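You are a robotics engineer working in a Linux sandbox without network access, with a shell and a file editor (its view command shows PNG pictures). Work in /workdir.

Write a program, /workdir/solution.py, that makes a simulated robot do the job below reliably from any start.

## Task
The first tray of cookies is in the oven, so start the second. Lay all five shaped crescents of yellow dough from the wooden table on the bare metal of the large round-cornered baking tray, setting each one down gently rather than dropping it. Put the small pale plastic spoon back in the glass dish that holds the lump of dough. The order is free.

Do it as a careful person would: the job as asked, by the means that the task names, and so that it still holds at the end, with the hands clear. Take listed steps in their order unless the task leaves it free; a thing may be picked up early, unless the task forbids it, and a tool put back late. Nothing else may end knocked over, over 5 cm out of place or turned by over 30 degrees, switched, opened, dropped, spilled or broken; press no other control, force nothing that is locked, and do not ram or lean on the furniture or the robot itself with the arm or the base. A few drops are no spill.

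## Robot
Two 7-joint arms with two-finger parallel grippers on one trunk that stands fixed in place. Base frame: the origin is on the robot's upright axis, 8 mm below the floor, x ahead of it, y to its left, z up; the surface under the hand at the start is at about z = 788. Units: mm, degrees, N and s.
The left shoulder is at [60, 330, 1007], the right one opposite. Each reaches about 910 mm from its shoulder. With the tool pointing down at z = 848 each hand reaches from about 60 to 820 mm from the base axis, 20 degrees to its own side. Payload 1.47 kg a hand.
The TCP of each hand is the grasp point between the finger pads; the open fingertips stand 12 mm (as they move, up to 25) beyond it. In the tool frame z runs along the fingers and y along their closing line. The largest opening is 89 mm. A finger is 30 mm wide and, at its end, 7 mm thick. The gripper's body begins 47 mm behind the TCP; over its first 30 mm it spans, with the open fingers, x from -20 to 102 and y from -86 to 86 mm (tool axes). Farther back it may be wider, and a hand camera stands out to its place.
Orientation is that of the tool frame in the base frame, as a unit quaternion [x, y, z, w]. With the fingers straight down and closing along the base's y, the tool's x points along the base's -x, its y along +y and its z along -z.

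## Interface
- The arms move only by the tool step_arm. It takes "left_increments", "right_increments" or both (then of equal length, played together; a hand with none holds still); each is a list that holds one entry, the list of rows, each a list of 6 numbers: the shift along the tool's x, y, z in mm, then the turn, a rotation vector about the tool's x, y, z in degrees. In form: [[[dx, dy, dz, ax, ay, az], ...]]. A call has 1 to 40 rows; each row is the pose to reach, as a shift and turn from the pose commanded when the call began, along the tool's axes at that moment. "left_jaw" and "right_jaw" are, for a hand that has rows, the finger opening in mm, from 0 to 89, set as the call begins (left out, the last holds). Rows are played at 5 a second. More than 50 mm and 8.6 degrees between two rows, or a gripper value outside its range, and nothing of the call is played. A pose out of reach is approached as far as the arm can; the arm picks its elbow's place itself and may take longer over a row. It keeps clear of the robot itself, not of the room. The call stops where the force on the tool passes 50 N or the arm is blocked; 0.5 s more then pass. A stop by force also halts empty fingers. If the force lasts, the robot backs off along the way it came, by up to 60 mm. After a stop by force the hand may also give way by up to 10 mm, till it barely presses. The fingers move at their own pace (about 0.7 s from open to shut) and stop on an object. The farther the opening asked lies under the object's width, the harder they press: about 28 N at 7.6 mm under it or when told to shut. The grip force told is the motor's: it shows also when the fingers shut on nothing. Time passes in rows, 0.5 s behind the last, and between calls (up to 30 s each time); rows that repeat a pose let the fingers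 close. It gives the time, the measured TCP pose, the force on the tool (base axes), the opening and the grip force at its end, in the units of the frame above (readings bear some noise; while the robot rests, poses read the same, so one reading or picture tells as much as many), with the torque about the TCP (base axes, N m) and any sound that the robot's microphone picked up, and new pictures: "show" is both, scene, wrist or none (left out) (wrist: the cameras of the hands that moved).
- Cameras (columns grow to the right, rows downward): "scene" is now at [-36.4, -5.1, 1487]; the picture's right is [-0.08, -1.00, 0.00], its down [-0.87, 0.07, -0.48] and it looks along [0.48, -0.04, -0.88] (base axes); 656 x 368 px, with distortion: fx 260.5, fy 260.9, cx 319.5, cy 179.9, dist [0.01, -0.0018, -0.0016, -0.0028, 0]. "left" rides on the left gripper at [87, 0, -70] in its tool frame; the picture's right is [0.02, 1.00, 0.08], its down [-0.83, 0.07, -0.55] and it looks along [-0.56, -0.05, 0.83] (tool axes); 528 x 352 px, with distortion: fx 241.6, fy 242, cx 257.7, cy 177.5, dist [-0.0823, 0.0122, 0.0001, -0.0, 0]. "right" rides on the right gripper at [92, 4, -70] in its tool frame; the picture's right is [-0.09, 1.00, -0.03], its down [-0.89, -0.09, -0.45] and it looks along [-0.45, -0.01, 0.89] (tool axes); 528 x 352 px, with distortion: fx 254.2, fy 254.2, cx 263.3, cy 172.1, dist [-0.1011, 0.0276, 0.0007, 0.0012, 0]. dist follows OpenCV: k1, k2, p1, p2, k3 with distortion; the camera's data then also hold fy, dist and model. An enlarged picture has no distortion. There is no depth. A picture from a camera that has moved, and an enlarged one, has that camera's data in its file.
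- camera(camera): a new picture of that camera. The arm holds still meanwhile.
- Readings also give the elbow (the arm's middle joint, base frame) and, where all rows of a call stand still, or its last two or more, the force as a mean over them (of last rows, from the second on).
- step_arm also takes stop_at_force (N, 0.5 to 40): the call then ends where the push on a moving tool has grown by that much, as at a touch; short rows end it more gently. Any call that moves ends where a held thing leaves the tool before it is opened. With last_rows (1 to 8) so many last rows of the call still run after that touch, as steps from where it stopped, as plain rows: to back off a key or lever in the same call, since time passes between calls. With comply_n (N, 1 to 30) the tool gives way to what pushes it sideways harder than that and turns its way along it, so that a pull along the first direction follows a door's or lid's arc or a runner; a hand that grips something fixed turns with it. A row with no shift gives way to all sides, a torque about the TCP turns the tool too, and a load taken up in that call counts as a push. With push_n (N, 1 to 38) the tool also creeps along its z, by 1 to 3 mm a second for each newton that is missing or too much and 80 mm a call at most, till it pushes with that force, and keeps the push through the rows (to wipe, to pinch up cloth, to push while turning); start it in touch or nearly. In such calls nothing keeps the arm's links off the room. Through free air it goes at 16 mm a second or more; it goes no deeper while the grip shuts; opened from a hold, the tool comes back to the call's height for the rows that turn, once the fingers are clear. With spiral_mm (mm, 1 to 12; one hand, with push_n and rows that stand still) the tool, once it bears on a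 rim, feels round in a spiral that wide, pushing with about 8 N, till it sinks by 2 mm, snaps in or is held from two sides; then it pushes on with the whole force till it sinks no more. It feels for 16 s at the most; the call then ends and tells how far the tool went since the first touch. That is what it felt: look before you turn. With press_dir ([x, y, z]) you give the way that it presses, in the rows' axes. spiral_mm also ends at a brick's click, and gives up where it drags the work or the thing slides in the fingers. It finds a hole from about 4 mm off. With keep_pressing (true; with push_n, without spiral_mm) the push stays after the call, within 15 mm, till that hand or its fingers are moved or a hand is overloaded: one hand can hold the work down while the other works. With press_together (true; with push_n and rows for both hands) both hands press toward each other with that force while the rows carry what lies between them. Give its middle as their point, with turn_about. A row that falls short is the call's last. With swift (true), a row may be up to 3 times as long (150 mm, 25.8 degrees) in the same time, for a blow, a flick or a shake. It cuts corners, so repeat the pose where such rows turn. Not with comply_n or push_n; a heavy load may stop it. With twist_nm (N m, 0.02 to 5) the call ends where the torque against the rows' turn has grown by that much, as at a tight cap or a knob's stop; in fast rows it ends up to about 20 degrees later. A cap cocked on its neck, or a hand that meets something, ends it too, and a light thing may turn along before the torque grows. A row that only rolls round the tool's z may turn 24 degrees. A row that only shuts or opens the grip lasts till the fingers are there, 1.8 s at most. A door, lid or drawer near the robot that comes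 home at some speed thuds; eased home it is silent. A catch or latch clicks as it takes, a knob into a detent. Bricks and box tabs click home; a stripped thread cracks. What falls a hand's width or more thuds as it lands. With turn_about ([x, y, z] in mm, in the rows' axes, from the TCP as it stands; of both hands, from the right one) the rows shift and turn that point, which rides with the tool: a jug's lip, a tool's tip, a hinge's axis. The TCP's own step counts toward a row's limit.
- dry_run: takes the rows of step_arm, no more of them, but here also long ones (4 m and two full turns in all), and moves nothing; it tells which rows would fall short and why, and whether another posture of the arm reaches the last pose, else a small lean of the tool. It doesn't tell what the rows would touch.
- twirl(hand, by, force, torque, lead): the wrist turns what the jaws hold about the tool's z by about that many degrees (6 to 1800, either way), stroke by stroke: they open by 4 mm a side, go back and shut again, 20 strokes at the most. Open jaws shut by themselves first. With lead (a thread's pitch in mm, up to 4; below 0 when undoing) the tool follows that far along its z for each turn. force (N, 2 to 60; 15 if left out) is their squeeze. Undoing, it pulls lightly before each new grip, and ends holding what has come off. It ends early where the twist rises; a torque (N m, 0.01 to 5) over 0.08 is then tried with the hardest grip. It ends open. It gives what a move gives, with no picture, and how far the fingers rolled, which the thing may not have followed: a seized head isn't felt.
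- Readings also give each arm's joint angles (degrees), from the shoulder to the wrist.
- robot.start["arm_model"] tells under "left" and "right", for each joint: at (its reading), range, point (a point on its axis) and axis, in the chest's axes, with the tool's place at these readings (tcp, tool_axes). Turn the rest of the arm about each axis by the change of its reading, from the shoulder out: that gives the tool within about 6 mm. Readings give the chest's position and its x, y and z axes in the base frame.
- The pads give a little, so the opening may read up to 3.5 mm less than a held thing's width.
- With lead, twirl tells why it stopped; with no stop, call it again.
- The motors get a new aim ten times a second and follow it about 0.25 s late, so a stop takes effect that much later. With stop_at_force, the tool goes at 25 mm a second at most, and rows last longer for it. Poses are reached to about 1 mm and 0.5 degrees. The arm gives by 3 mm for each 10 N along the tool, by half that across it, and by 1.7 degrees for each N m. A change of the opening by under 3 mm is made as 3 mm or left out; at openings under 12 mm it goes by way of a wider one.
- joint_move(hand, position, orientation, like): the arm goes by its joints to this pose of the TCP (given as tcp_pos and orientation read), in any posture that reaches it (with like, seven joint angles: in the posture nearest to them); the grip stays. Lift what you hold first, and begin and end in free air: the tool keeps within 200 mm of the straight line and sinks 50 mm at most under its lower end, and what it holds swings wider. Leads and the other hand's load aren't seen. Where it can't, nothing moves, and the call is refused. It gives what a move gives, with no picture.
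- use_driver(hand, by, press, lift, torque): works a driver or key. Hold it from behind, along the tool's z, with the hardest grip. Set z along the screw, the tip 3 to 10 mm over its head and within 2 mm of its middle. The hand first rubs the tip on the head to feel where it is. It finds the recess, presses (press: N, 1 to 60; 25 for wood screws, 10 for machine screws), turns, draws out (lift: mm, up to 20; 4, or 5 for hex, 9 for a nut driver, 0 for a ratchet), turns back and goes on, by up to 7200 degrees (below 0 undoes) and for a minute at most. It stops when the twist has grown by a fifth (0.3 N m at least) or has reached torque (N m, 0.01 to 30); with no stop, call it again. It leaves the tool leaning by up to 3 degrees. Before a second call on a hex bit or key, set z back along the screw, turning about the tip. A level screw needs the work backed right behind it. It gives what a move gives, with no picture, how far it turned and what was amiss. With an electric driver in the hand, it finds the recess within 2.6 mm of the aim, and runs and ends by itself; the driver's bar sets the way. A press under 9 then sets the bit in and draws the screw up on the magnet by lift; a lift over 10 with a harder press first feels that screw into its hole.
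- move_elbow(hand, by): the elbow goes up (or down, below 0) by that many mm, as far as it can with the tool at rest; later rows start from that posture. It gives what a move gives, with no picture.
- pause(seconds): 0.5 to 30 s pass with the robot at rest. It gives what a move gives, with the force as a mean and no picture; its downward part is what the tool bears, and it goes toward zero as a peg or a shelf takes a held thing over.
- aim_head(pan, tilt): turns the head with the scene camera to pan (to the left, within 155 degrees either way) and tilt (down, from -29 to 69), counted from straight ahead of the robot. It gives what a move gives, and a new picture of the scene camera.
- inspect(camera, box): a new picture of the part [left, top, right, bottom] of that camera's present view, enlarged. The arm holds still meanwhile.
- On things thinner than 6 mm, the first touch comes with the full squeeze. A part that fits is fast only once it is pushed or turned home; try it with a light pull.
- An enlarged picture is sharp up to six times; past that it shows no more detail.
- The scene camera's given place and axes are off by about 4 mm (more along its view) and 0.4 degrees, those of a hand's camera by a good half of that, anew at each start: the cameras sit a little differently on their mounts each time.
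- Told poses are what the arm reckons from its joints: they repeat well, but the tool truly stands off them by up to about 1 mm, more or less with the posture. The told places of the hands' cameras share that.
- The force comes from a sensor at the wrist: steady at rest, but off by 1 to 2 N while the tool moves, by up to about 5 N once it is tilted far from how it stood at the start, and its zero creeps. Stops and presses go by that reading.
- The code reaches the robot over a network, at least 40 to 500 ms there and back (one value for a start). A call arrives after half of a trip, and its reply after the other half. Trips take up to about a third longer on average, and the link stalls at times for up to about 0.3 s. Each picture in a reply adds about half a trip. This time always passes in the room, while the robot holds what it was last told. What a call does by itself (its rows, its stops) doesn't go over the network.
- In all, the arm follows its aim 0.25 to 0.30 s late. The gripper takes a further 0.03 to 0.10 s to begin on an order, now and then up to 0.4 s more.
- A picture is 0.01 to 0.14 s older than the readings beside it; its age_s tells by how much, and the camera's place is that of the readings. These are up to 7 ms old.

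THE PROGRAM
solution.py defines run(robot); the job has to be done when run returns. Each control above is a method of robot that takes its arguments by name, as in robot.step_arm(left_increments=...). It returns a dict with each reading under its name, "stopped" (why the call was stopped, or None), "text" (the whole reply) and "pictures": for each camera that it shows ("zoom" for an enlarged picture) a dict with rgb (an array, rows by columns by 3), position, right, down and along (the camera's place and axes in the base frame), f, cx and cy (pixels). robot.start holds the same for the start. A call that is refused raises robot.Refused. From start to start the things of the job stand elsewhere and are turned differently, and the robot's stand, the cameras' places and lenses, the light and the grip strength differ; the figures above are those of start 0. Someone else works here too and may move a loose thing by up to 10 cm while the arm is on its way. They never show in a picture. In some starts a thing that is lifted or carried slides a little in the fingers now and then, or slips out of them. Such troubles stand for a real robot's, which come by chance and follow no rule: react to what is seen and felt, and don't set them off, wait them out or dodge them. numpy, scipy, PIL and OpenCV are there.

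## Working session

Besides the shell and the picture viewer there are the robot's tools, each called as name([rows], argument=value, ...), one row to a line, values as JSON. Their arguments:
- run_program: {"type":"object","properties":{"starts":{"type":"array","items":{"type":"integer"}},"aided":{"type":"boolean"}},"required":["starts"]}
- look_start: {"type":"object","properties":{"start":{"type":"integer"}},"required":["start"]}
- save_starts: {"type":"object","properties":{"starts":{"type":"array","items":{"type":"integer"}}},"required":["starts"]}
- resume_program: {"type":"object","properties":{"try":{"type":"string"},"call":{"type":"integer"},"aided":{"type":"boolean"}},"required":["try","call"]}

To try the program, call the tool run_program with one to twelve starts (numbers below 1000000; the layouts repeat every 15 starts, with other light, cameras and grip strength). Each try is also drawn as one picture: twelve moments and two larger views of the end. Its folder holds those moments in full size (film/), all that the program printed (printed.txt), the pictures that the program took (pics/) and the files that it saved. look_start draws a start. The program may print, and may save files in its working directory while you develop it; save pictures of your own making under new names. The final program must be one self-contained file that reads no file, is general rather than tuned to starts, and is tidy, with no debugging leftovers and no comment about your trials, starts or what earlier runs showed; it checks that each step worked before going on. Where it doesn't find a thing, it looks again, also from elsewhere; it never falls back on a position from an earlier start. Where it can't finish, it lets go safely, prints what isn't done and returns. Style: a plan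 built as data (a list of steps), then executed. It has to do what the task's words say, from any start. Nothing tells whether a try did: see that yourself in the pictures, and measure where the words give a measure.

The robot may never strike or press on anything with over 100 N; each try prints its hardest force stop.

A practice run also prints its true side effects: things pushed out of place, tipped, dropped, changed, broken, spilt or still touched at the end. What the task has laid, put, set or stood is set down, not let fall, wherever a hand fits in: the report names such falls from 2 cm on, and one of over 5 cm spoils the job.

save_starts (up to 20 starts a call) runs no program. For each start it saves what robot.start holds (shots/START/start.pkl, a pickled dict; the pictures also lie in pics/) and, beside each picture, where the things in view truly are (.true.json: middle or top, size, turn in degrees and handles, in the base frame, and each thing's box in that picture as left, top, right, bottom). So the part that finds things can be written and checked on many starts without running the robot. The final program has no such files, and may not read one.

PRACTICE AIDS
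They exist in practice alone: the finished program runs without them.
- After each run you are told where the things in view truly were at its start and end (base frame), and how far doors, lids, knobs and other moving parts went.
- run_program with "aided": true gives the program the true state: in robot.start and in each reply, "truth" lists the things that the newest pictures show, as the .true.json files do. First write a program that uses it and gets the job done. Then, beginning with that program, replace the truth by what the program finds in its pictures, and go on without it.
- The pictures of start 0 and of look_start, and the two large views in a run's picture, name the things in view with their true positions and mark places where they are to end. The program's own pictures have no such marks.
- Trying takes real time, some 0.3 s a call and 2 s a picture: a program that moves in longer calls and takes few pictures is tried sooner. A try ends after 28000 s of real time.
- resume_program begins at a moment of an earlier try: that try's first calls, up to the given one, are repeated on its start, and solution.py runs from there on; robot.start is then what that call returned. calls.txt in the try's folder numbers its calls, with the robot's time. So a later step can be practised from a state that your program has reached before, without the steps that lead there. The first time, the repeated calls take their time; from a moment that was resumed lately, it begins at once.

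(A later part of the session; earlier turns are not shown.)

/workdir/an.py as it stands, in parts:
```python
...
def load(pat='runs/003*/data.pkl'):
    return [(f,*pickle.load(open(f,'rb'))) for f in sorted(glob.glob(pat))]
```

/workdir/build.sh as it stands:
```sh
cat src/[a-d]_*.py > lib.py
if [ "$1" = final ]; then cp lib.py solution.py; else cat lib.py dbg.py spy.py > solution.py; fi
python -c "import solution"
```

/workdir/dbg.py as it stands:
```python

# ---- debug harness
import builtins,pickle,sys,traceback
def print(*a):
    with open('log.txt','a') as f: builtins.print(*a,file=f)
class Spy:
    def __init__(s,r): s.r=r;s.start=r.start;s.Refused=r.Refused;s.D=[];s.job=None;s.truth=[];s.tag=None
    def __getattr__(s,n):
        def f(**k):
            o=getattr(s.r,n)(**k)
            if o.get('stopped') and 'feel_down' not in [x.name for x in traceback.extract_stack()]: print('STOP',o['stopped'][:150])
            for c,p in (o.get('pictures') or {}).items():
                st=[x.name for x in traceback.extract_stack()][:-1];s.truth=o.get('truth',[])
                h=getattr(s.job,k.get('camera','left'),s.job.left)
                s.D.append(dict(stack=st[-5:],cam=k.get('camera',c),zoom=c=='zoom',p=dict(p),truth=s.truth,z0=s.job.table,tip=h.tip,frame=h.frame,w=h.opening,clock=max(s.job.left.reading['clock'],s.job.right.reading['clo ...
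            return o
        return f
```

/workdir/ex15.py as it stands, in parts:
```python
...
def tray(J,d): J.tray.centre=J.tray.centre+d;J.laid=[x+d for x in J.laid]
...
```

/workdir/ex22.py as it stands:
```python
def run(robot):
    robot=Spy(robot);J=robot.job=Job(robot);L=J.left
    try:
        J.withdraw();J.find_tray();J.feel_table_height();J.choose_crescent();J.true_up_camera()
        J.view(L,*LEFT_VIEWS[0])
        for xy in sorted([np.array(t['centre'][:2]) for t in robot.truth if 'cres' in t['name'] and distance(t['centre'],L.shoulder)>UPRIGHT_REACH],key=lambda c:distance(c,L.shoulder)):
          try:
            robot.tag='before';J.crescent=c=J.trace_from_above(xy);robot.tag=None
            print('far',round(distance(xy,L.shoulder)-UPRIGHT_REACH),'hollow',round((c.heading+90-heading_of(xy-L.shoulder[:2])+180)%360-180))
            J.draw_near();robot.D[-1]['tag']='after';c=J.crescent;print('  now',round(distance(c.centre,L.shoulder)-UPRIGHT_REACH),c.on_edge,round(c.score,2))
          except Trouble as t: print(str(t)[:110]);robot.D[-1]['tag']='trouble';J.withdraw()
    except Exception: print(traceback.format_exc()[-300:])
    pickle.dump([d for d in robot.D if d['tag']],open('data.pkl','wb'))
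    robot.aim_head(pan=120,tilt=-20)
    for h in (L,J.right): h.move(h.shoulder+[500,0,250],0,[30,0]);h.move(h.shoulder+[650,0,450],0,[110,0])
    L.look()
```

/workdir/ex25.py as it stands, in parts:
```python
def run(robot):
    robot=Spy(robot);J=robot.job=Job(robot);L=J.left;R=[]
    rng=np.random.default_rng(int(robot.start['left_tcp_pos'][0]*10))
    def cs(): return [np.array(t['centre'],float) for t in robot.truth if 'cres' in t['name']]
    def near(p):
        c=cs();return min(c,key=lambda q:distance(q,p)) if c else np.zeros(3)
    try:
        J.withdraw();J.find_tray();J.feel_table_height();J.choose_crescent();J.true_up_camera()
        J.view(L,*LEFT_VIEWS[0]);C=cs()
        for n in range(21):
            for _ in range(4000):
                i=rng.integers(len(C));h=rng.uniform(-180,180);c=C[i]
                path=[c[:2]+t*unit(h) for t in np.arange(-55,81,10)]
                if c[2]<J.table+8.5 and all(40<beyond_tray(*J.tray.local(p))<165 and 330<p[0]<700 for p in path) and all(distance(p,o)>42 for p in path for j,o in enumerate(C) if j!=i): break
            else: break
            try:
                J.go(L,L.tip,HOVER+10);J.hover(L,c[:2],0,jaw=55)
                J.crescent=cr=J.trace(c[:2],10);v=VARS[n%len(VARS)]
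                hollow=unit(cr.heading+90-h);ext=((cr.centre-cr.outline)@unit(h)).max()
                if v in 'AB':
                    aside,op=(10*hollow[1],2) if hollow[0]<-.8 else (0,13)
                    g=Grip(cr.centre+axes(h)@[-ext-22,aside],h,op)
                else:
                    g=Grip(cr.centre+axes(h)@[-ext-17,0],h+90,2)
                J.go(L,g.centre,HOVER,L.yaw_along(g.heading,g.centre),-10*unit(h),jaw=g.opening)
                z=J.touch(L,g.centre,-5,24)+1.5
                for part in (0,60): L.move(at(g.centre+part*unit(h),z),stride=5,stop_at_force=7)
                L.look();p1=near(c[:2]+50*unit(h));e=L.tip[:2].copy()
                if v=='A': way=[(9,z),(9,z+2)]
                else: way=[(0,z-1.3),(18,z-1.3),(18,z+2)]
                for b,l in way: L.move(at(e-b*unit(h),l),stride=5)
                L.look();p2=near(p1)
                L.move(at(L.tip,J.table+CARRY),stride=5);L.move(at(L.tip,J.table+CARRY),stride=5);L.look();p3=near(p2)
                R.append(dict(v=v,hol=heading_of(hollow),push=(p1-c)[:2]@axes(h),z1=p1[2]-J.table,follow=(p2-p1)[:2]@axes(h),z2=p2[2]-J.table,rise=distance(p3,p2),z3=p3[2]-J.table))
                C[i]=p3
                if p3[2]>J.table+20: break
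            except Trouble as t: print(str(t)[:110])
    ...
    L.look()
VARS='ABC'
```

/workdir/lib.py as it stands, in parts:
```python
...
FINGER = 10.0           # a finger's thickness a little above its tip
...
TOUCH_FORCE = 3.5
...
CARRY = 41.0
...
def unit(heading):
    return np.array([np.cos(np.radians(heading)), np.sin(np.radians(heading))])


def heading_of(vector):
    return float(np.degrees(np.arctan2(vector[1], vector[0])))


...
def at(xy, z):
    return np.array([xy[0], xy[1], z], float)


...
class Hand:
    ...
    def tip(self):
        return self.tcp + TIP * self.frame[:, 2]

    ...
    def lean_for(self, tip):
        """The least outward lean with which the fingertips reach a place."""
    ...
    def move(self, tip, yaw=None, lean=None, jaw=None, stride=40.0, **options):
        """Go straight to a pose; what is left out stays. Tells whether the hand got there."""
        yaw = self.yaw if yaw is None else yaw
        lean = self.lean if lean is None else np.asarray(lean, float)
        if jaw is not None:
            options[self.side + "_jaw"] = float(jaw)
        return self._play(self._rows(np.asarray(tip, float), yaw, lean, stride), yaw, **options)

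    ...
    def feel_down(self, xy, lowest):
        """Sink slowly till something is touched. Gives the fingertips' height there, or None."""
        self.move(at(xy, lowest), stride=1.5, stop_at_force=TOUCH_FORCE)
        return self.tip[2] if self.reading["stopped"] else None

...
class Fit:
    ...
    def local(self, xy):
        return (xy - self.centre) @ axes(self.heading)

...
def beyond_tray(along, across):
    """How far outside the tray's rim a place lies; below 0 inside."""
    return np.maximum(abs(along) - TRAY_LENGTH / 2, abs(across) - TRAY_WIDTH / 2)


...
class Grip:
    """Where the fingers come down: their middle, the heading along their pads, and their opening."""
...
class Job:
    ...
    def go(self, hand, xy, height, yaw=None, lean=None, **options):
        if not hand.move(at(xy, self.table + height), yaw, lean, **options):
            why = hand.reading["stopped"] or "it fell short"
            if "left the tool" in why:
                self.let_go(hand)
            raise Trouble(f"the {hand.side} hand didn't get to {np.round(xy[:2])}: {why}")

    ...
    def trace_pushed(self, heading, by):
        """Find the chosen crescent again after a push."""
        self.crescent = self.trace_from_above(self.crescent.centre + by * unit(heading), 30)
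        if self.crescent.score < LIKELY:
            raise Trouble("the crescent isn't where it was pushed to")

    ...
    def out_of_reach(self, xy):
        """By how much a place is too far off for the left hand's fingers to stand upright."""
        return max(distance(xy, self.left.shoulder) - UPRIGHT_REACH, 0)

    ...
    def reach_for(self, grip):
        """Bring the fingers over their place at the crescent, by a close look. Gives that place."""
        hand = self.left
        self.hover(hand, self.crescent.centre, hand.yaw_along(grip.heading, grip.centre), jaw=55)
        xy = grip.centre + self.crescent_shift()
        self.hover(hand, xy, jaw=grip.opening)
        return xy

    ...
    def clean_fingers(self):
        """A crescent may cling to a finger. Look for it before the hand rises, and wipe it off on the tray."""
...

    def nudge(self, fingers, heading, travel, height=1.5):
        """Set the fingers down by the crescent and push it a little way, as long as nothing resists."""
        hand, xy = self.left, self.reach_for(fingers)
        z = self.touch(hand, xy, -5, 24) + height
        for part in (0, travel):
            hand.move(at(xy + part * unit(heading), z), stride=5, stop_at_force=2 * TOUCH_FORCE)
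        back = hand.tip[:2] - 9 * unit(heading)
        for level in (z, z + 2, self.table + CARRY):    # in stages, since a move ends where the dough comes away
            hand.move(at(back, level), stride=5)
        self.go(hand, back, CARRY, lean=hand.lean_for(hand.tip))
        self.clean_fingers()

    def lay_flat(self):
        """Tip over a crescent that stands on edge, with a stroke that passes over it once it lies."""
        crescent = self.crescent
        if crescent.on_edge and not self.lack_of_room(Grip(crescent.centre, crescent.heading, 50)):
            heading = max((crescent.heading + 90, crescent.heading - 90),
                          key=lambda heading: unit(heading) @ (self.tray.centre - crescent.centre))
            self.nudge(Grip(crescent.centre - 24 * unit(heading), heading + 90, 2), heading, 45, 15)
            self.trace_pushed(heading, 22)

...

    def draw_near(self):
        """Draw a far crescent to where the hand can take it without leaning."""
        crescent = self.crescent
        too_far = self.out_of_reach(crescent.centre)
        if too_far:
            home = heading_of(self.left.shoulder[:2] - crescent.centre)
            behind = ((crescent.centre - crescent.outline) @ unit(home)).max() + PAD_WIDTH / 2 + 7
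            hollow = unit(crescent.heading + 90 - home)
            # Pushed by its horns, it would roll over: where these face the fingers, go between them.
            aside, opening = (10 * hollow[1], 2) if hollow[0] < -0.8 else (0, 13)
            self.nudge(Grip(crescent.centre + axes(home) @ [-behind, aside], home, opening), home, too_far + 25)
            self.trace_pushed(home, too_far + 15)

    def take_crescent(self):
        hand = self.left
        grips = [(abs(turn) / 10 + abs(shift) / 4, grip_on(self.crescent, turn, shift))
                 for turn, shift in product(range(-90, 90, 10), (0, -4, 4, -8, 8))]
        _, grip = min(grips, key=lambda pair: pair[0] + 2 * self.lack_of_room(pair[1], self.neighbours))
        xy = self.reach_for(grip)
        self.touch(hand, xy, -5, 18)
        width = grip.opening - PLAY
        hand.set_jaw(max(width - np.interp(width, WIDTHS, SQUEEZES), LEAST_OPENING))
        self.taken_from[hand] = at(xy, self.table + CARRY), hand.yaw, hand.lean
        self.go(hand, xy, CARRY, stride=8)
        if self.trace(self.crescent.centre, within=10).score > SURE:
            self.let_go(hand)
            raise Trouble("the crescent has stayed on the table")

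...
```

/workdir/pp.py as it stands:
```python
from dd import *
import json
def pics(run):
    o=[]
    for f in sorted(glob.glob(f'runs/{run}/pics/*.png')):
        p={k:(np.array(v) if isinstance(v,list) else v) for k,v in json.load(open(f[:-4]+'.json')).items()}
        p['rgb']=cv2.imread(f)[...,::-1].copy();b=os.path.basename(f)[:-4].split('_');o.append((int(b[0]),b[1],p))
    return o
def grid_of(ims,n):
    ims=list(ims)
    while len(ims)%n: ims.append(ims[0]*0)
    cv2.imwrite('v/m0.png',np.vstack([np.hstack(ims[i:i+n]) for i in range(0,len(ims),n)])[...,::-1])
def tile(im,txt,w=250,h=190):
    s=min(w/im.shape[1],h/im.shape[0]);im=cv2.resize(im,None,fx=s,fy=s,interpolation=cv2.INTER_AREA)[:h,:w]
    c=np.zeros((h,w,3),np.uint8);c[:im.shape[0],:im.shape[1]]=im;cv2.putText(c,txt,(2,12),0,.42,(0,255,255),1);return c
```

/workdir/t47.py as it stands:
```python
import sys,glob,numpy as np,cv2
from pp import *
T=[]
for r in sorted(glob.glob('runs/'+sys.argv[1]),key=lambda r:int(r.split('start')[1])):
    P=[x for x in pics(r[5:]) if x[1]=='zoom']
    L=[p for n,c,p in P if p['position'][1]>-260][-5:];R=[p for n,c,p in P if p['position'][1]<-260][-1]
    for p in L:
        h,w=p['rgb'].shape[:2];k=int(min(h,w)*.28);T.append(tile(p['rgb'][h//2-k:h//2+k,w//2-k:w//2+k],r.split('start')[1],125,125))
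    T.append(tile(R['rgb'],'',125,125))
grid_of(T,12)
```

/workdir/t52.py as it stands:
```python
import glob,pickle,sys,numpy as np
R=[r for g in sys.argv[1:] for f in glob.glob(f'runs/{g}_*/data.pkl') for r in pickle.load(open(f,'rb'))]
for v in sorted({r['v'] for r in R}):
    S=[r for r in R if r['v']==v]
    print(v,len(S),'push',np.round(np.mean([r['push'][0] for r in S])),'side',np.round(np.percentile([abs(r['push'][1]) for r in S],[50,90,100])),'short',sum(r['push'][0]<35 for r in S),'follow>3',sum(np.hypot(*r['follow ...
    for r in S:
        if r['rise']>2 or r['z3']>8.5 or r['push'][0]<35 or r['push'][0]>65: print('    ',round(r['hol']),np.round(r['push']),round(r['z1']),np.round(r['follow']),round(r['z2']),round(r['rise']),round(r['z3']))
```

```bash
cd /workdir && sh build.sh final; python t52.py 050; cat runs/050_*/log.txt | cut -c1-70 | sort | uniq -c | sort -rn | head
```

```text
A 36 push 47.0 side [2. 7. 9.] short 0 follow>3 16 rise>2 13 up 3
     153 [43.  3.] 5 [-9. -3.] 6 4 9
     154 [42. -5.] 6 [-5.  1.] 6 13 5
     95 [48.  5.] 6 [-4.  0.] 6 32 6
     -3 [50. -1.] 5 [-7. -3.] 5 15 7
     -164 [44. -7.] 5 [-8.  1.] 6 13 5
     26 [50. -1.] 5 [-5.  2.] 5 16 5
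     -64 [48.  3.] 5 [-7.  0.] 5 17 7
     101 [45.  5.] 6 [-7. -2.] 7 10 29
     -143 [46. -4.] 5 [-7.  0.] 6 8 8
     -72 [48.  3.] 4 [-8. -1.] 5 23 4
     175 [49. -2.] 6 [-9. -1.] 6 4 5
     -1 [50. -0.] 5 [-7. -1.] 6 19 5
     -161 [45. -5.] 6 [-9.  1.] 7 4 15
B 32 push 48.0 side [ 2.  8. 11.] short 0 follow>3 10 rise>2 6 up 0
     86 [50. -1.] 6 [-16.  -1.] 7 6 7
     -154 [47. -1.] 8 [-16.  -2.] 8 2 6
     -7 [50. -0.] 5 [-15.  -6.] 6 21 5
     24 [51. -0.] 5 [-14.   5.] 6 15 5
     112 [40.  7.] 6 [ -7. -32.] 8 4 8
     177 [50.  1.] 7 [-17.  -0.] 8 11 7
C 30 push 52.0 side [ 2.  8. 10.] short 0 follow>3 1 rise>2 0 up 0
      5 STOP stopped in row 2 (left hand): the held thing left the tool; the c
      4 STOP stopped in row 5 (left hand): the held thing left the tool; the c
      2 STOP stopped in row 4 (left hand): the held thing left the tool; the c
      2 STOP stopped in row 3 (left hand): the held thing left the tool; the c
```

```bash
cd /workdir && python - <<'E'
s=open('ex25.py').read()
s=s.replace("if v=='A': way=[(9,z),(9,z+2)]","if v in 'AE': way=[(9,z),(9,z+2)]\n                elif v=='D': way=[(18,z),(18,z+2)]").replace("VARS='ABC'","VARS='DEC'").replace("-10*unit(h),jaw","-16*unit(h),jaw").replace("range(21)","range(27)").replace("330<p[0]<700","330<p[0]<680")
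open('ex25.py','w').write(s)
E
cat lib.py dbg.py ex25.py > solution.py
```

```text
(no output)
```

run_program(starts=[15,17,20,9,23,25,27,28], aided=true)

```text
start 15: the program ran to its end; ended at 361 s after 237 calls; force stops 0; side effects: none; picture: runs/051_start15/film.png
truly, at the start (base frame, mm): dough crescent middle [520.0, 373.0, 794.0]; round-cornered baking tray middle [607.0, 5.0, 803.0], turned -84.0 degrees; dough crescent middle [541.0, 276.0, 794.0]; dough crescent middle [751.0, 257.0, 794.0]; dough crescent middle [602.0, 291.0, 794.0]; dough crescent middle [359.0, 350.0, 794.0]; plastic spoon middle [332.0, -398.0, 790.0], turned -85.0 degrees; glass dish middle [535.0, -389.0, 810.0], turned -72.0 degrees; dough bit middle [506.0, -369.0, 798.0]; dough bit middle [539.0, -362.0, 797.0]
truly, at the end (base frame, mm): dough crescent middle [409.0, 340.0, 793.0]; dough crescent middle [359.0, 350.0, 794.0]

start 17: the program ran to its end; ended at 450 s after 285 calls; force stops 0; side effects: none; picture: runs/051_start17/film.png
truly, at the start (base frame, mm): dough crescent middle [322.0, 303.0, 791.0]; round-cornered baking tray middle [551.0, -17.0, 801.0], turned -81.0 degrees; dough crescent middle [476.0, 212.0, 791.0]; dough crescent middle [631.0, 282.0, 791.0]; dough crescent middle [719.0, 345.0, 791.0]; dough crescent middle [295.0, 243.0, 791.0]; plastic spoon middle [316.0, -455.0, 788.0], turned -91.0 degrees; glass dish middle [541.0, -422.0, 807.0], turned -80.0 degrees
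truly, at the end (base frame, mm): dough crescent middle [322.0, 303.0, 791.0]; dough crescent middle [346.0, 227.0, 790.0]

start 20: the program ran to its end; ended at 372 s after 221 calls; force stops 0; side effects: none; picture: runs/051_start20/film.png
truly, at the start (base frame, mm): dough crescent middle [537.0, 269.0, 777.0]; round-cornered baking tray middle [578.0, -32.0, 787.0], turned -82.0 degrees; dough crescent middle [541.0, 327.0, 777.0]; dough crescent middle [676.0, 320.0, 777.0]; dough crescent middle [743.0, 244.0, 777.0]; dough crescent middle [296.0, 300.0, 777.0]; plastic spoon middle [345.0, -408.0, 773.0], turned 136.0 degrees; glass dish middle [599.0, -432.0, 793.0], turned -44.0 degrees
truly, at the end (base frame, mm): dough crescent middle [639.0, 275.0, 776.0]
truly, parts that move: mixer speed slider slides from 0 (shut) to 24 (open) mm: 0 at the start, 0 to 0 on the way, 0 at the end

start 9: the program ran to its end; ended at 536 s after 286 calls; force stops 0; side effects: none; picture: runs/051_start9/film.png
truly, at the start (base frame, mm): dough crescent middle [525.0, 248.0, 788.0]; round-cornered baking tray middle [596.0, -155.0, 797.0], turned -92.0 degrees; dough crescent middle [626.0, 170.0, 788.0]; dough crescent middle [812.0, 116.0, 788.0]; dough crescent middle [666.0, 84.0, 788.0]; dough crescent middle [354.0, 193.0, 788.0]; plastic spoon middle [335.0, -653.0, 784.0], turned 92.0 degrees; glass dish middle [560.0, -520.0, 804.0], turned -101.0 degrees; dough bit middle [545.0, -488.0, 792.0]
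truly, at the end (base frame, mm): dough crescent middle [642.0, 133.0, 787.0]
truly, parts that move: mixer speed slider slides from 0 (shut) to 24 (open) mm: 0 at the start, 0 to 0 on the way, 0 at the end

start 23: the program ran to its end; ended at 805 s after 448 calls; force stops 0; side effects: none; picture: runs/051_start23/film.png
truly, at the start (base frame, mm): dough crescent middle [467.0, 244.0, 778.0]; round-cornered baking tray middle [637.0, -124.0, 788.0], turned -90.0 degrees; dough crescent middle [585.0, 166.0, 778.0]; dough crescent middle [791.0, 165.0, 778.0]; dough crescent middle [787.0, 216.0, 778.0]; dough crescent middle [445.0, 183.0, 778.0]; plastic spoon middle [400.0, -514.0, 775.0], turned 50.0 degrees; glass dish middle [649.0, -492.0, 794.0], turned 16.0 degrees
truly, at the end (base frame, mm): dough crescent middle [547.0, 233.0, 777.0]

start 25: the program ran to its end; ended at 530 s after 334 calls; force stops 0; side effects: none; picture: runs/051_start25/film.png
truly, at the start (base frame, mm): dough crescent middle [360.0, 337.0, 794.0]; round-cornered baking tray middle [567.0, 30.0, 803.0], turned 95.0 degrees; dough crescent middle [545.0, 287.0, 794.0]; dough crescent middle [592.0, 338.0, 793.0]; dough crescent middle [733.0, 359.0, 794.0]; dough crescent middle [483.0, 390.0, 794.0]; plastic spoon middle [328.0, -541.0, 790.0], turned -68.0 degrees; glass dish middle [567.0, -366.0, 810.0], turned -66.0 degrees
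truly, at the end (base frame, mm): round-cornered baking tray middle [567.0, 30.0, 803.0], turned 95.0 degrees; dough crescent middle [552.0, 266.0, 793.0]
truly, parts that move: mixer speed slider slides from 0 (shut) to 24 (open) mm: 0 at the start, 0 to 0 on the way, 0 at the end

start 27: the program ran to its end; ended at 169 s after 89 calls; force stops 0; side effects: none; picture: runs/051_start27/film.png
truly, at the start (base frame, mm): dough crescent middle [307.0, 320.0, 786.0]; round-cornered baking tray middle [600.0, -26.0, 795.0], turned -83.0 degrees; dough crescent middle [720.0, 263.0, 786.0]; dough crescent middle [533.0, 345.0, 786.0]; dough crescent middle [525.0, 270.0, 786.0]; dough crescent middle [258.0, 229.0, 786.0]; plastic spoon middle [339.0, -330.0, 782.0], turned -1.0 degrees; glass dish middle [618.0, -466.0, 802.0], turned -64.0 degrees
truly, at the end (base frame, mm): dough crescent middle [533.0, 345.0, 786.0]; dough crescent middle [624.0, 329.0, 786.0]
truly, parts that move: mixer speed slider slides from 0 (shut) to 24 (open) mm: 0 at the start, 0 to 0 on the way, 0 at the end

start 28: the program ran to its end; ended at 225 s after 123 calls; force stops 0; side effects: none; picture: runs/051_start28/film.png
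truly, at the start (base frame, mm): dough crescent middle [562.0, 162.0, 793.0]; round-cornered baking tray middle [594.0, -132.0, 802.0], turned -92.0 degrees; dough crescent middle [460.0, 231.0, 793.0]; dough crescent middle [812.0, 135.0, 793.0]; dough crescent middle [764.0, 198.0, 793.0]; dough crescent middle [329.0, 169.0, 793.0]; plastic spoon middle [288.0, -369.0, 789.0], turned -33.0 degrees; glass dish middle [662.0, -554.0, 809.0], turned -57.0 degrees
truly, at the end (base frame, mm): dough crescent middle [627.0, 224.0, 793.0]
```

```bash
cd /workdir && sh build.sh final; python t52.py 051; cat runs/051_*/log.txt | cut -c1-70 | sort | uniq -c | sort -rn | head
```

```text
C 35 push 51.0 side [ 2.  6. 11.] short 0 follow>3 1 rise>2 0 up 0
D 41 push 52.0 side [ 2.  7. 12.] short 0 follow>3 3 rise>2 0 up 0
E 36 push 52.0 side [ 2.  7. 12.] short 0 follow>3 1 rise>2 1 up 0
     123 [46.  4.] 6 [-6. -2.] 7 4 6cat: 'runs/051_*/log.txt': No such file or directory
```

```bash
cd /workdir && cat ed.py && python - <<'E'
p='src/d_job.py';s=open(p).read()
a=s.index("    def nudge(");b=s.index("    def lay_flat(")
s=s[:a]+'''    def nudge(self, fingers, heading, travel, height=1.5, back_off=9):
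        """Set the fingers down by the crescent and push it a little way, as long as nothing resists."""
        hand, xy = self.left, self.reach_for(fingers)
        self.go(hand, xy, 24, stride=8, stop_at_force=TOUCH_FORCE)
        hand.feel_down(xy, self.table - 5)
        z = max(hand.tip[2], self.table) + height       # the fingers may have come down beyond the table's edge
        for part in (0, travel):
            hand.move(at(xy + part * unit(heading), z), stride=5, stop_at_force=2 * TOUCH_FORCE)
        back = hand.tip[:2] - back_off * unit(heading)
        for level in (z, z + 2, self.table + CARRY):    # in stages, since a move ends where the dough comes away
            hand.move(at(back, level), stride=5)
        self.go(hand, back, CARRY, lean=hand.lean_for(hand.tip))
        self.clean_fingers()

'''+s[b:]
a=s.index("    def draw_near(");b=s.index("    def take_crescent(")
s=s[:a]+'''    def draw_near(self):
        """Draw a far crescent into upright reach; where it lies far from the tray, also in from the table's edge."""
        centre, outline = self.crescent.centre, self.crescent.outline
        too_far = self.out_of_reach(centre)
        if too_far:
            home = heading_of(self.left.shoulder[:2] - centre)
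            ways = [(too_far + more) * unit(home + turn) for more, turn in product((18, 45), (0, -12, 12, -24, 24))]
            way = min(ways, key=lambda way: max(beyond_tray(*self.tray.local(centre + way)), 140))
            heading, length = heading_of(way), np.linalg.norm(way)
            # The broad back of a finger does the pushing: to its narrow edge the dough would cling.
            behind = centre - (((centre - outline) @ unit(heading)).max() + FINGER + 7) * unit(heading)
            self.nudge(Grip(behind, heading + 90, 2), heading, length + 8, back_off=18)
            self.trace_pushed(heading, length)

'''+s[b:]
s=s.replace("heading, 45, 15)","heading, 45, height=15)")
open(p,'w').write(s)
E
sh build.sh final && awk 'length>120' solution.py; cat lib.py dbg.py ex22.py > solution.py; cat t49.py lg.sh
```

```text
class Ed:
    def __init__(s,p): s.p='src/'+p;s.s=open(s.p).read()
    def rep(s,a,b,new):
        i=s.s.index(a);s.s=s.s[:i]+new+s.s[s.s.index(b,i):];open(s.p,'w').write(s.s)
    def sub(s,a,b):
        assert a in s.s,a
        s.s=s.s.replace(a,b);open(s.p,'w').write(s.s)
import sys,pickle
from pp import *
T=[tile(d['p']['rgb'][130:,110:420] if not d['zoom'] else d['p']['rgb'],d['tag'],210,150) for f in sorted(glob.glob('runs/'+sys.argv[1])) for d in pickle.load(open(f+'/data.pkl','rb')) if d['tag']]
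grid_of(T,min(7,len(T)))
R=${1:-$(ls runs | tail -1 | cut -c1-3)}
for f in runs/$R*; do echo "== $f touch $(grep '   touch' $f/log.txt | awk '{printf "%s ",$2}') open $(grep -o 'open=[0-9.]*' $f/log.txt | cut -c6- | tr '\n' ' ')"; grep -v -e '   touch' -e feel_table -e choose_cr -e true_up -e take_ -e _spoon -e spoon_is $f/log.txt | cut -c1-170 | uniq -c | cut -c6- | head -30; done
```

run_program(starts=[726,6,21,36,8,23,9,24,13,418], aided=true)

```text
start 726: the program ran to its end; ended at 95 s after 41 calls; force stops 0; side effects: none; picture: runs/052_start726/film.png
truly, at the start (base frame, mm): dough crescent middle [278.0, 282.0, 788.0]; round-cornered baking tray middle [567.0, -32.0, 797.0], turned -95.0 degrees; dough crescent middle [414.0, 237.0, 788.0]; dough crescent middle [763.0, 222.0, 788.0]; dough crescent middle [808.0, 346.0, 788.0]; dough crescent middle [347.0, 229.0, 788.0]; plastic spoon middle [413.0, -561.0, 784.0], turned 29.0 degrees; glass dish middle [658.0, -446.0, 804.0], turned -14.0 degrees
truly, at the end (base frame, mm): dough crescent middle [763.0, 222.0, 788.0]; dough crescent middle [737.0, 306.0, 788.0]
truly, parts that move: mixer speed slider slides from 0 (shut) to 24 (open) mm: 0 at the start, 0 to 0 on the way, 0 at the end

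start 6: the program ran to its end; ended at 107 s after 43 calls; force stops 0; side effects: none; picture: runs/052_start6/film.png
truly, at the start (base frame, mm): dough crescent middle [278.0, 282.0, 788.0]; round-cornered baking tray middle [567.0, -32.0, 797.0], turned -95.0 degrees; dough crescent middle [414.0, 237.0, 788.0]; dough crescent middle [763.0, 222.0, 788.0]; dough crescent middle [808.0, 346.0, 788.0]; dough crescent middle [347.0, 229.0, 788.0]; plastic spoon middle [413.0, -561.0, 784.0], turned 29.0 degrees; glass dish middle [658.0, -446.0, 804.0], turned -14.0 degrees; dough bit middle [638.0, -429.0, 791.0]; dough bit middle [626.0, -461.0, 792.0]; dough lump middle [683.0, -447.0, 802.0]
truly, at the end (base frame, mm): dough crescent middle [763.0, 222.0, 788.0]; dough crescent middle [735.0, 308.0, 788.0]

start 21: the program ran to its end; ended at 101 s after 42 calls; force stops 0; side effects: none; picture: runs/052_start21/film.png
truly, at the start (base frame, mm): dough crescent middle [278.0, 282.0, 788.0]; round-cornered baking tray middle [567.0, -32.0, 797.0], turned -95.0 degrees; dough crescent middle [414.0, 237.0, 788.0]; dough crescent middle [763.0, 222.0, 788.0]; dough crescent middle [808.0, 346.0, 788.0]; dough crescent middle [347.0, 229.0, 788.0]; plastic spoon middle [413.0, -561.0, 784.0], turned 29.0 degrees; glass dish middle [658.0, -446.0, 804.0], turned -14.0 degrees; dough bit middle [638.0, -429.0, 791.0]; dough bit middle [626.0, -461.0, 792.0]; dough lump middle [683.0, -447.0, 802.0]
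truly, at the end (base frame, mm): dough crescent middle [763.0, 222.0, 788.0]; dough crescent middle [733.0, 307.0, 788.0]

start 36: the program ran to its end; ended at 92 s after 42 calls; force stops 0; side effects: none; picture: runs/052_start36/film.png
truly, at the start (base frame, mm): dough crescent middle [278.0, 282.0, 788.0]; round-cornered baking tray middle [567.0, -32.0, 797.0], turned -95.0 degrees; dough crescent middle [414.0, 237.0, 788.0]; dough crescent middle [763.0, 222.0, 788.0]; dough crescent middle [808.0, 346.0, 788.0]; dough crescent middle [347.0, 229.0, 788.0]; plastic spoon middle [413.0, -561.0, 784.0], turned 29.0 degrees; glass dish middle [658.0, -446.0, 804.0], turned -14.0 degrees
truly, at the end (base frame, mm): dough crescent middle [763.0, 222.0, 788.0]; dough crescent middle [735.0, 309.0, 788.0]
truly, parts that move: mixer speed slider slides from 0 (shut) to 24 (open) mm: 0 at the start, 0 to 0 on the way, 0 at the end

start 8: the program ran to its end; ended at 130 s after 60 calls; force stops 0; side effects: none; picture: runs/052_start8/film.png
truly, at the start (base frame, mm): dough crescent middle [467.0, 244.0, 778.0]; round-cornered baking tray middle [637.0, -124.0, 788.0], turned -90.0 degrees; dough crescent middle [585.0, 166.0, 778.0]; dough crescent middle [791.0, 165.0, 778.0]; dough crescent middle [787.0, 216.0, 778.0]; dough crescent middle [445.0, 183.0, 778.0]; plastic spoon middle [400.0, -514.0, 775.0], turned 50.0 degrees; glass dish middle [649.0, -492.0, 794.0], turned 16.0 degrees; dough bit middle [622.0, -486.0, 782.0]; dough lump middle [671.0, -479.0, 792.0]; dough bit middle [628.0, -520.0, 783.0]
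truly, at the end (base frame, mm): dough crescent middle [737.0, 173.0, 778.0]; dough crescent middle [753.0, 201.0, 778.0]

start 23: the program ran to its end; ended at 144 s after 59 calls; force stops 0; side effects: none; picture: runs/052_start23/film.png
truly, at the start (base frame, mm): dough crescent middle [467.0, 244.0, 778.0]; round-cornered baking tray middle [637.0, -124.0, 788.0], turned -90.0 degrees; dough crescent middle [585.0, 166.0, 778.0]; dough crescent middle [791.0, 165.0, 778.0]; dough crescent middle [787.0, 216.0, 778.0]; dough crescent middle [445.0, 183.0, 778.0]; plastic spoon middle [400.0, -514.0, 775.0], turned 50.0 degrees; glass dish middle [649.0, -492.0, 794.0], turned 16.0 degrees
truly, at the end (base frame, mm): dough crescent middle [737.0, 172.0, 778.0]; dough crescent middle [752.0, 202.0, 778.0]

start 9: the program ran to its end; ended at 113 s after 44 calls; force stops 0; side effects: none; picture: runs/052_start9/film.png
truly, at the start (base frame, mm): dough crescent middle [525.0, 248.0, 788.0]; round-cornered baking tray middle [596.0, -155.0, 797.0], turned -92.0 degrees; dough crescent middle [626.0, 170.0, 788.0]; dough crescent middle [812.0, 116.0, 788.0]; dough crescent middle [666.0, 84.0, 788.0]; dough crescent middle [354.0, 193.0, 788.0]; plastic spoon middle [335.0, -653.0, 784.0], turned 92.0 degrees; glass dish middle [560.0, -520.0, 804.0], turned -101.0 degrees; dough bit middle [545.0, -488.0, 792.0]
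truly, at the end (base frame, mm): dough crescent middle [763.0, 144.0, 788.0]; dough crescent middle [666.0, 84.0, 788.0]
truly, parts that move: mixer speed slider slides from 0 (shut) to 24 (open) mm: 0 at the start, 0 to 0 on the way, 0 at the end

start 24: the program ran to its end; ended at 99 s after 41 calls; force stops 0; side effects: none; picture: runs/052_start24/film.png
truly, at the start (base frame, mm): dough crescent middle [525.0, 248.0, 788.0]; round-cornered baking tray middle [596.0, -155.0, 797.0], turned -92.0 degrees; dough crescent middle [626.0, 170.0, 788.0]; dough crescent middle [812.0, 116.0, 788.0]; dough crescent middle [666.0, 84.0, 788.0]; dough crescent middle [354.0, 193.0, 788.0]; plastic spoon middle [335.0, -653.0, 784.0], turned 92.0 degrees; glass dish middle [560.0, -520.0, 804.0], turned -101.0 degrees; dough bit middle [545.0, -488.0, 792.0]; dough bit middle [577.0, -499.0, 791.0]
truly, at the end (base frame, mm): dough crescent middle [737.0, 151.0, 788.0]; dough crescent middle [666.0, 84.0, 788.0]

start 13: the program ran to its end; ended at 137 s after 60 calls; force stops 0; side effects: none; picture: runs/052_start13/film.png
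truly, at the start (base frame, mm): dough crescent middle [562.0, 162.0, 793.0]; round-cornered baking tray middle [594.0, -132.0, 802.0], turned -92.0 degrees; dough crescent middle [460.0, 231.0, 793.0]; dough crescent middle [812.0, 135.0, 793.0]; dough crescent middle [764.0, 198.0, 793.0]; dough crescent middle [329.0, 169.0, 793.0]; plastic spoon middle [288.0, -369.0, 789.0], turned -33.0 degrees; glass dish middle [662.0, -554.0, 809.0], turned -57.0 degrees
truly, at the end (base frame, mm): dough crescent middle [727.0, 158.0, 793.0]; dough crescent middle [746.0, 201.0, 793.0]

start 418: the program ran to its end; ended at 130 s after 59 calls; force stops 0; side effects: none; picture: runs/052_start418/film.png
truly, at the start (base frame, mm): dough crescent middle [562.0, 162.0, 793.0]; round-cornered baking tray middle [594.0, -132.0, 802.0], turned -92.0 degrees; dough crescent middle [460.0, 231.0, 793.0]; dough crescent middle [812.0, 135.0, 793.0]; dough crescent middle [764.0, 198.0, 793.0]; dough crescent middle [329.0, 169.0, 793.0]; plastic spoon middle [288.0, -369.0, 789.0], turned -33.0 degrees; glass dish middle [662.0, -554.0, 809.0], turned -57.0 degrees
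truly, at the end (base frame, mm): dough crescent middle [727.0, 158.0, 793.0]; dough crescent middle [744.0, 199.0, 793.0]
```

```bash
cd /workdir && sh build.sh final; for f in runs/052_*; do echo $f $(cat $f/log.txt | cut -c1-160); done; python t49.py '052_*'
```

```text
runs/052_start13 far 4 hollow 36 now -12 False 0.99 far 65 hollow 0 now -20 False 0.98
runs/052_start21 far 36 hollow 169 now -39 False 0.97
runs/052_start23 far 24 hollow 99 now -9 False 0.97 far 37 hollow -32 now -14 False 0.98
runs/052_start24 far 70 hollow 66 now -10 False 0.98
runs/052_start36 far 36 hollow 164 now -39 False 0.97
runs/052_start418 far 4 hollow 36 now -13 False 0.99 far 65 hollow 5 now -20 False 0.98
runs/052_start6 far 36 hollow 164 now -38 False 0.96
runs/052_start726 far 36 hollow 169 now -36 False 0.98
runs/052_start8 far 24 hollow 104 now -8 False 0.98 far 37 hollow -32 now -14 False 0.99
runs/052_start9 far 70 hollow 66 the crescent isn't where it was pushed to
```

View /workdir/v/m0.png

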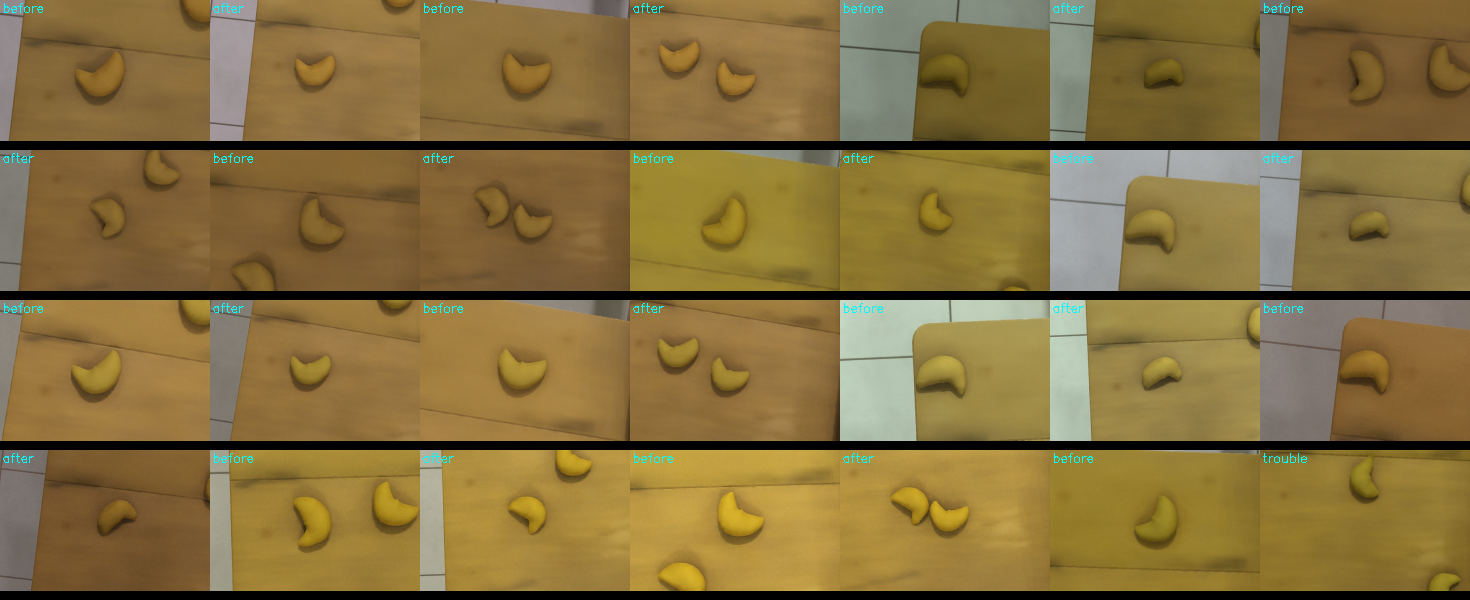

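```bash
cd /workdir && sed -n 66,92p runs/044_start726/calls.txt | tr '\n' ';'; python t47.py '044_*'
```

```text
66 128.0 s step_arm;67 128.2 s camera;68 129.5 s step_arm;69 129.6 s camera;70 131.4 s step_arm;71 134.2 s step_arm;72 135.1 s step_arm;73 136.2 s step_arm;74 138.4 s step_arm;75 140.7 s step_arm;76 141.6 s step_arm;77 142.6 s step_arm;78 143.8 s step_arm;79 147.3 s step_arm;80 149.9 s joint_move;81 151.8 s step_arm;82 151.9 s camera;83 154.3 s step_arm;84 156.0 s joint_move;85 156.1 s camera;86 158.0 s step_arm;87 158.1 s camera;88 160.4 s step_arm;89 160.5 s camera;90 162.4 s step_arm;91 162.6 s camera;92 165.6 s step_arm;
```

View /workdir/v/m0.png

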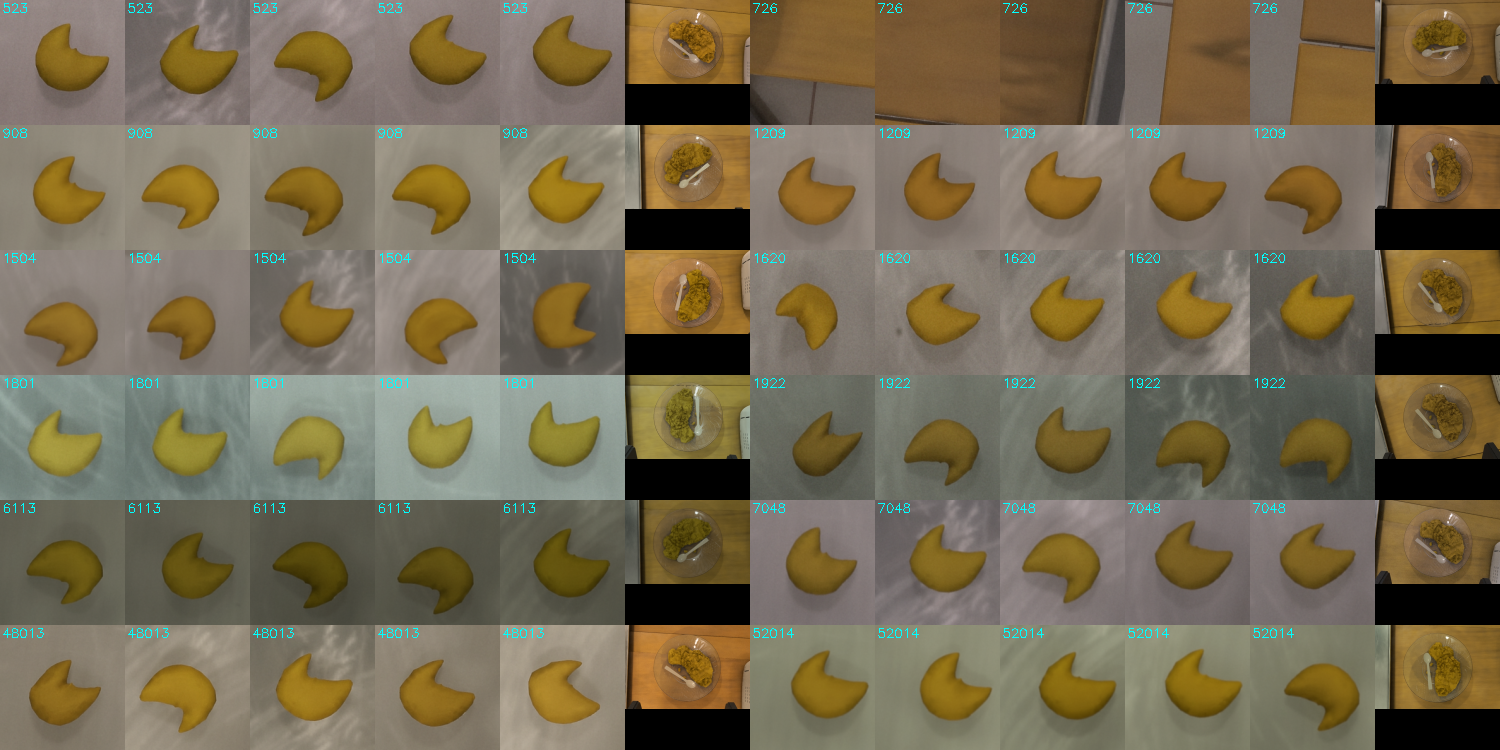

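```bash
cd /workdir && cat > solution.py <<'E'
def run(robot):
    s=robot.start
    print(s['left_tcp_pos'],s['left_orientation'],s['left_joint angles'],s['stopped'],s['text'][:200])
E
python - <<'E'
import pickle
s=pickle.load(open('/workdir/shots/6/start.pkl','rb'));print(s['arm_model']['left']['range'])
E
```

```text
[[-175.0, 175.0], [-116.0, 118.0], [-175.0, 175.0], [-3.0, 181.0], [-175.0, 175.0], [-95.0, 178.0], [-175.0, 175.0]]
```

resume_program(try="044_start726", call=75)

```text
start 726: the program ran to its end; ended at 141 s after 0 calls; force stops 0; side effects: none; picture: runs/053_start726/film.png
truly, at the start (base frame, mm): dough crescent middle [278.0, 282.0, 788.0]; round-cornered baking tray middle [567.0, -32.0, 797.0], turned -95.0 degrees; dough crescent middle [414.0, 237.0, 788.0]; dough crescent middle [763.0, 222.0, 788.0]; dough crescent middle [808.0, 346.0, 788.0]; dough crescent middle [347.0, 229.0, 788.0]; plastic spoon middle [413.0, -561.0, 784.0], turned 29.0 degrees; glass dish middle [658.0, -446.0, 804.0], turned -14.0 degrees
truly, at the end (base frame, mm): dough crescent middle [596.0, 25.0, 791.0]; round-cornered baking tray middle [567.0, -32.0, 797.0], turned -95.0 degrees; dough crescent middle [661.0, 20.0, 791.0]; dough crescent middle [763.0, 222.0, 788.0]; dough crescent middle [808.0, 346.0, 788.0]; dough crescent middle [347.0, 229.0, 788.0]; plastic spoon middle [413.0, -561.0, 784.0], turned 29.0 degrees; glass dish middle [658.0, -446.0, 804.0], turned -14.0 degrees; mixer speed slider middle [634.0, -689.0, 936.0], slid to 0.0 (shut 0.0, open 24.0); dough bit middle [638.0, -429.0, 791.0]; dough bit middle [626.0, -461.0, 792.0]; dough lump middle [683.0, -447.0, 802.0]; hand mixer middle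 [605.0, -691.0, 857.0], turned -88.0 degrees
truly, parts that move: mixer speed slider slides from 0 (shut) to 24 (open) mm: 0 at the start, 0 to 0 on the way, 0 at the end
[490.4, -101.1, 848.2] [1.0, -0.022, -0.002, 0.003] [175.4, -78.3, -89.0, 85.2, -78.1, 91.7, 78.3] None clock: 140.7
left_tcp_pos: [490.4, -101.1, 848.2]
left_orientation: [1.0, -0.022, -0.002, 0.003]
left_wrist_force: [0.0, 0.2, 0.0]
left_torque: [-0.05, 0.0, 0.0]
left_width: 34.0
left_grasp_force: 0.0
```

```bash
cd /workdir && cat > solution.py <<'E'
def run(robot):
    s=robot.start
    print(s['left_elbow'])
    for by in (100,300,300):
        try:
            s=robot.move_elbow(hand='left',by=by)
            print(s['clock'],s['left_tcp_pos'],s['left_joint angles'],s['left_elbow'],s['stopped'])
        except robot.Refused as e: print('refused',e)
E
```

```text
(no output)
```

resume_program(try="044_start726", call=75)

```text
start 726: the program ran to its end; ended at 144 s after 3 calls; force stops 0; side effects: none; picture: runs/054_start726/film.png
truly, at the start (base frame, mm): dough crescent middle [278.0, 282.0, 788.0]; round-cornered baking tray middle [567.0, -32.0, 797.0], turned -95.0 degrees; dough crescent middle [414.0, 237.0, 788.0]; dough crescent middle [763.0, 222.0, 788.0]; dough crescent middle [808.0, 346.0, 788.0]; dough crescent middle [347.0, 229.0, 788.0]; plastic spoon middle [413.0, -561.0, 784.0], turned 29.0 degrees; glass dish middle [658.0, -446.0, 804.0], turned -14.0 degrees
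truly, at the end (base frame, mm): dough crescent middle [596.0, 25.0, 791.0]; round-cornered baking tray middle [567.0, -32.0, 797.0], turned -95.0 degrees; dough crescent middle [661.0, 20.0, 791.0]; dough crescent middle [347.0, 229.0, 788.0]; plastic spoon middle [413.0, -561.0, 784.0], turned 29.0 degrees; glass dish middle [658.0, -446.0, 804.0], turned -14.0 degrees; mixer speed slider middle [634.0, -689.0, 936.0], slid to 0.0 (shut 0.0, open 24.0); dough bit middle [638.0, -429.0, 791.0]; dough bit middle [626.0, -461.0, 792.0]; dough lump middle [683.0, -447.0, 802.0]; hand mixer middle [605.0, -691.0, 857.0], turned -88.0 degrees
truly, parts that move: mixer speed slider slides from 0 (shut) to 24 (open) mm: 0 at the start, 0 to 0 on the way, 0 at the end
[350.1, 301.0, 1067.0]
141.7 [490.6, -100.6, 848.2] [175.5, -74.4, -92.9, 85.3, -74.0, 88.4, 77.4] [345.9, 300.0, 1083.0] None
142.7 [490.4, -100.3, 848.6] [175.5, -74.4, -92.9, 85.2, -74.0, 88.4, 77.4] [345.9, 300.0, 1083.0] None
143.6 [490.3, -100.3, 848.6] [175.5, -74.4, -92.9, 85.3, -74.0, 88.4, 77.4] [345.9, 300.0, 1083.0] None
```

```bash
cd /workdir && python - <<'E'
import pickle,numpy as np
s=pickle.load(open('/workdir/shots/6/start.pkl','rb'));m=s['arm_model']['left'];print(m['at']);print(np.round(m['axis'],2).tolist());print(np.round(m['point']).tolist())
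E
cat spy.py; sed -n 48,66p runs/044_start726/calls.txt | tr '\n' ';'
```

```text
[101.79, -42.61, -66.2, 110.72, -38.27, 89.61, -136.94]
[[0.0, 0.0, -1.0], [0.98, -0.2, 0.0], [-0.14, -0.66, -0.74], [0.53, 0.58, -0.62], [-0.73, 0.68, 0.0], [0.68, 0.73, 0.0], [-0.0, 0.0, 1.0]]
[[60.0, 330.0, 0.0], [60.0, 330.0, 0.0], [100.0, 524.0, 216.0], [144.0, 499.0, 230.0], [428.0, 301.0, 289.0], [428.0, 301.0, 289.0], [484.0, 249.0, 192.0]]

_Job=Job
def _wrap(cls,name):
    f=getattr(cls,name)
    def g(self,*a,**k):
        try:
            r=f(self,*a,**k)
        finally:
            pass
        extra=''
        if name=='choose_crescent': extra=f'c={self.crescent.centre.round(1)} s={self.crescent.score:.2f}'
        if name=='take_crescent': extra=f'open={self.left.opening} lean={np.linalg.norm(self.left.lean):.0f}'
        if name=='touch': r0=r;print(f'   touch {r-self.table:.1f}');return r
        if name=='trace_pushed': extra=f'edge={self.crescent.on_edge} c={self.crescent.centre.round(1)} s={self.crescent.score:.2f}'
        if name=='true_up_camera': extra=f'err={self.left.camera_error.round(1)}'
        if name=='feel_table_height': extra=f'z={self.table:.1f}'
        if name=='find_spoon': extra=f'{self.spoon}'
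        if name=='take_spoon': extra=f'open={self.right.opening}'
        print(f'  [{max(self.left.reading["clock"],self.right.reading["clock"]):.0f}]',name,'' if r is None else r,extra)
        return r
    setattr(cls,name,g)
for _n in 'touch feel_table_height choose_crescent true_up_camera take_crescent nudge dough_clings trace_pushed all_lie_flat spoon_is_in_dish find_spoon take_spoon bring_spoon_over_dish lay_spoon'.split(): _wrap(Job,_n)
_run=run
def run(robot):
    global Job
    R=Spy(robot)
    def mk(r):
        R.job=_Job(r);return R.job
    Job=mk
    try: _run(R)
    except Exception: print(traceback.format_exc())
    finally: pickle.dump(R.D,open('data.pkl','wb'))
48 94.2 s camera;49 96.0 s step_arm;50 96.2 s camera;51 98.4 s step_arm;52 98.5 s camera;53 100.4 s step_arm;54 100.5 s camera;55 103.9 s step_arm;56 104.1 s inspect;57 107.5 s step_arm;58 107.7 s inspect;59 109.1 s step_arm;60 111.3 s step_arm;61 115.0 s step_arm;62 115.9 s step_arm;63 121.6 s step_arm;64 123.4 s step_arm;65 123.5 s inspect;66 128.0 s step_arm;
```

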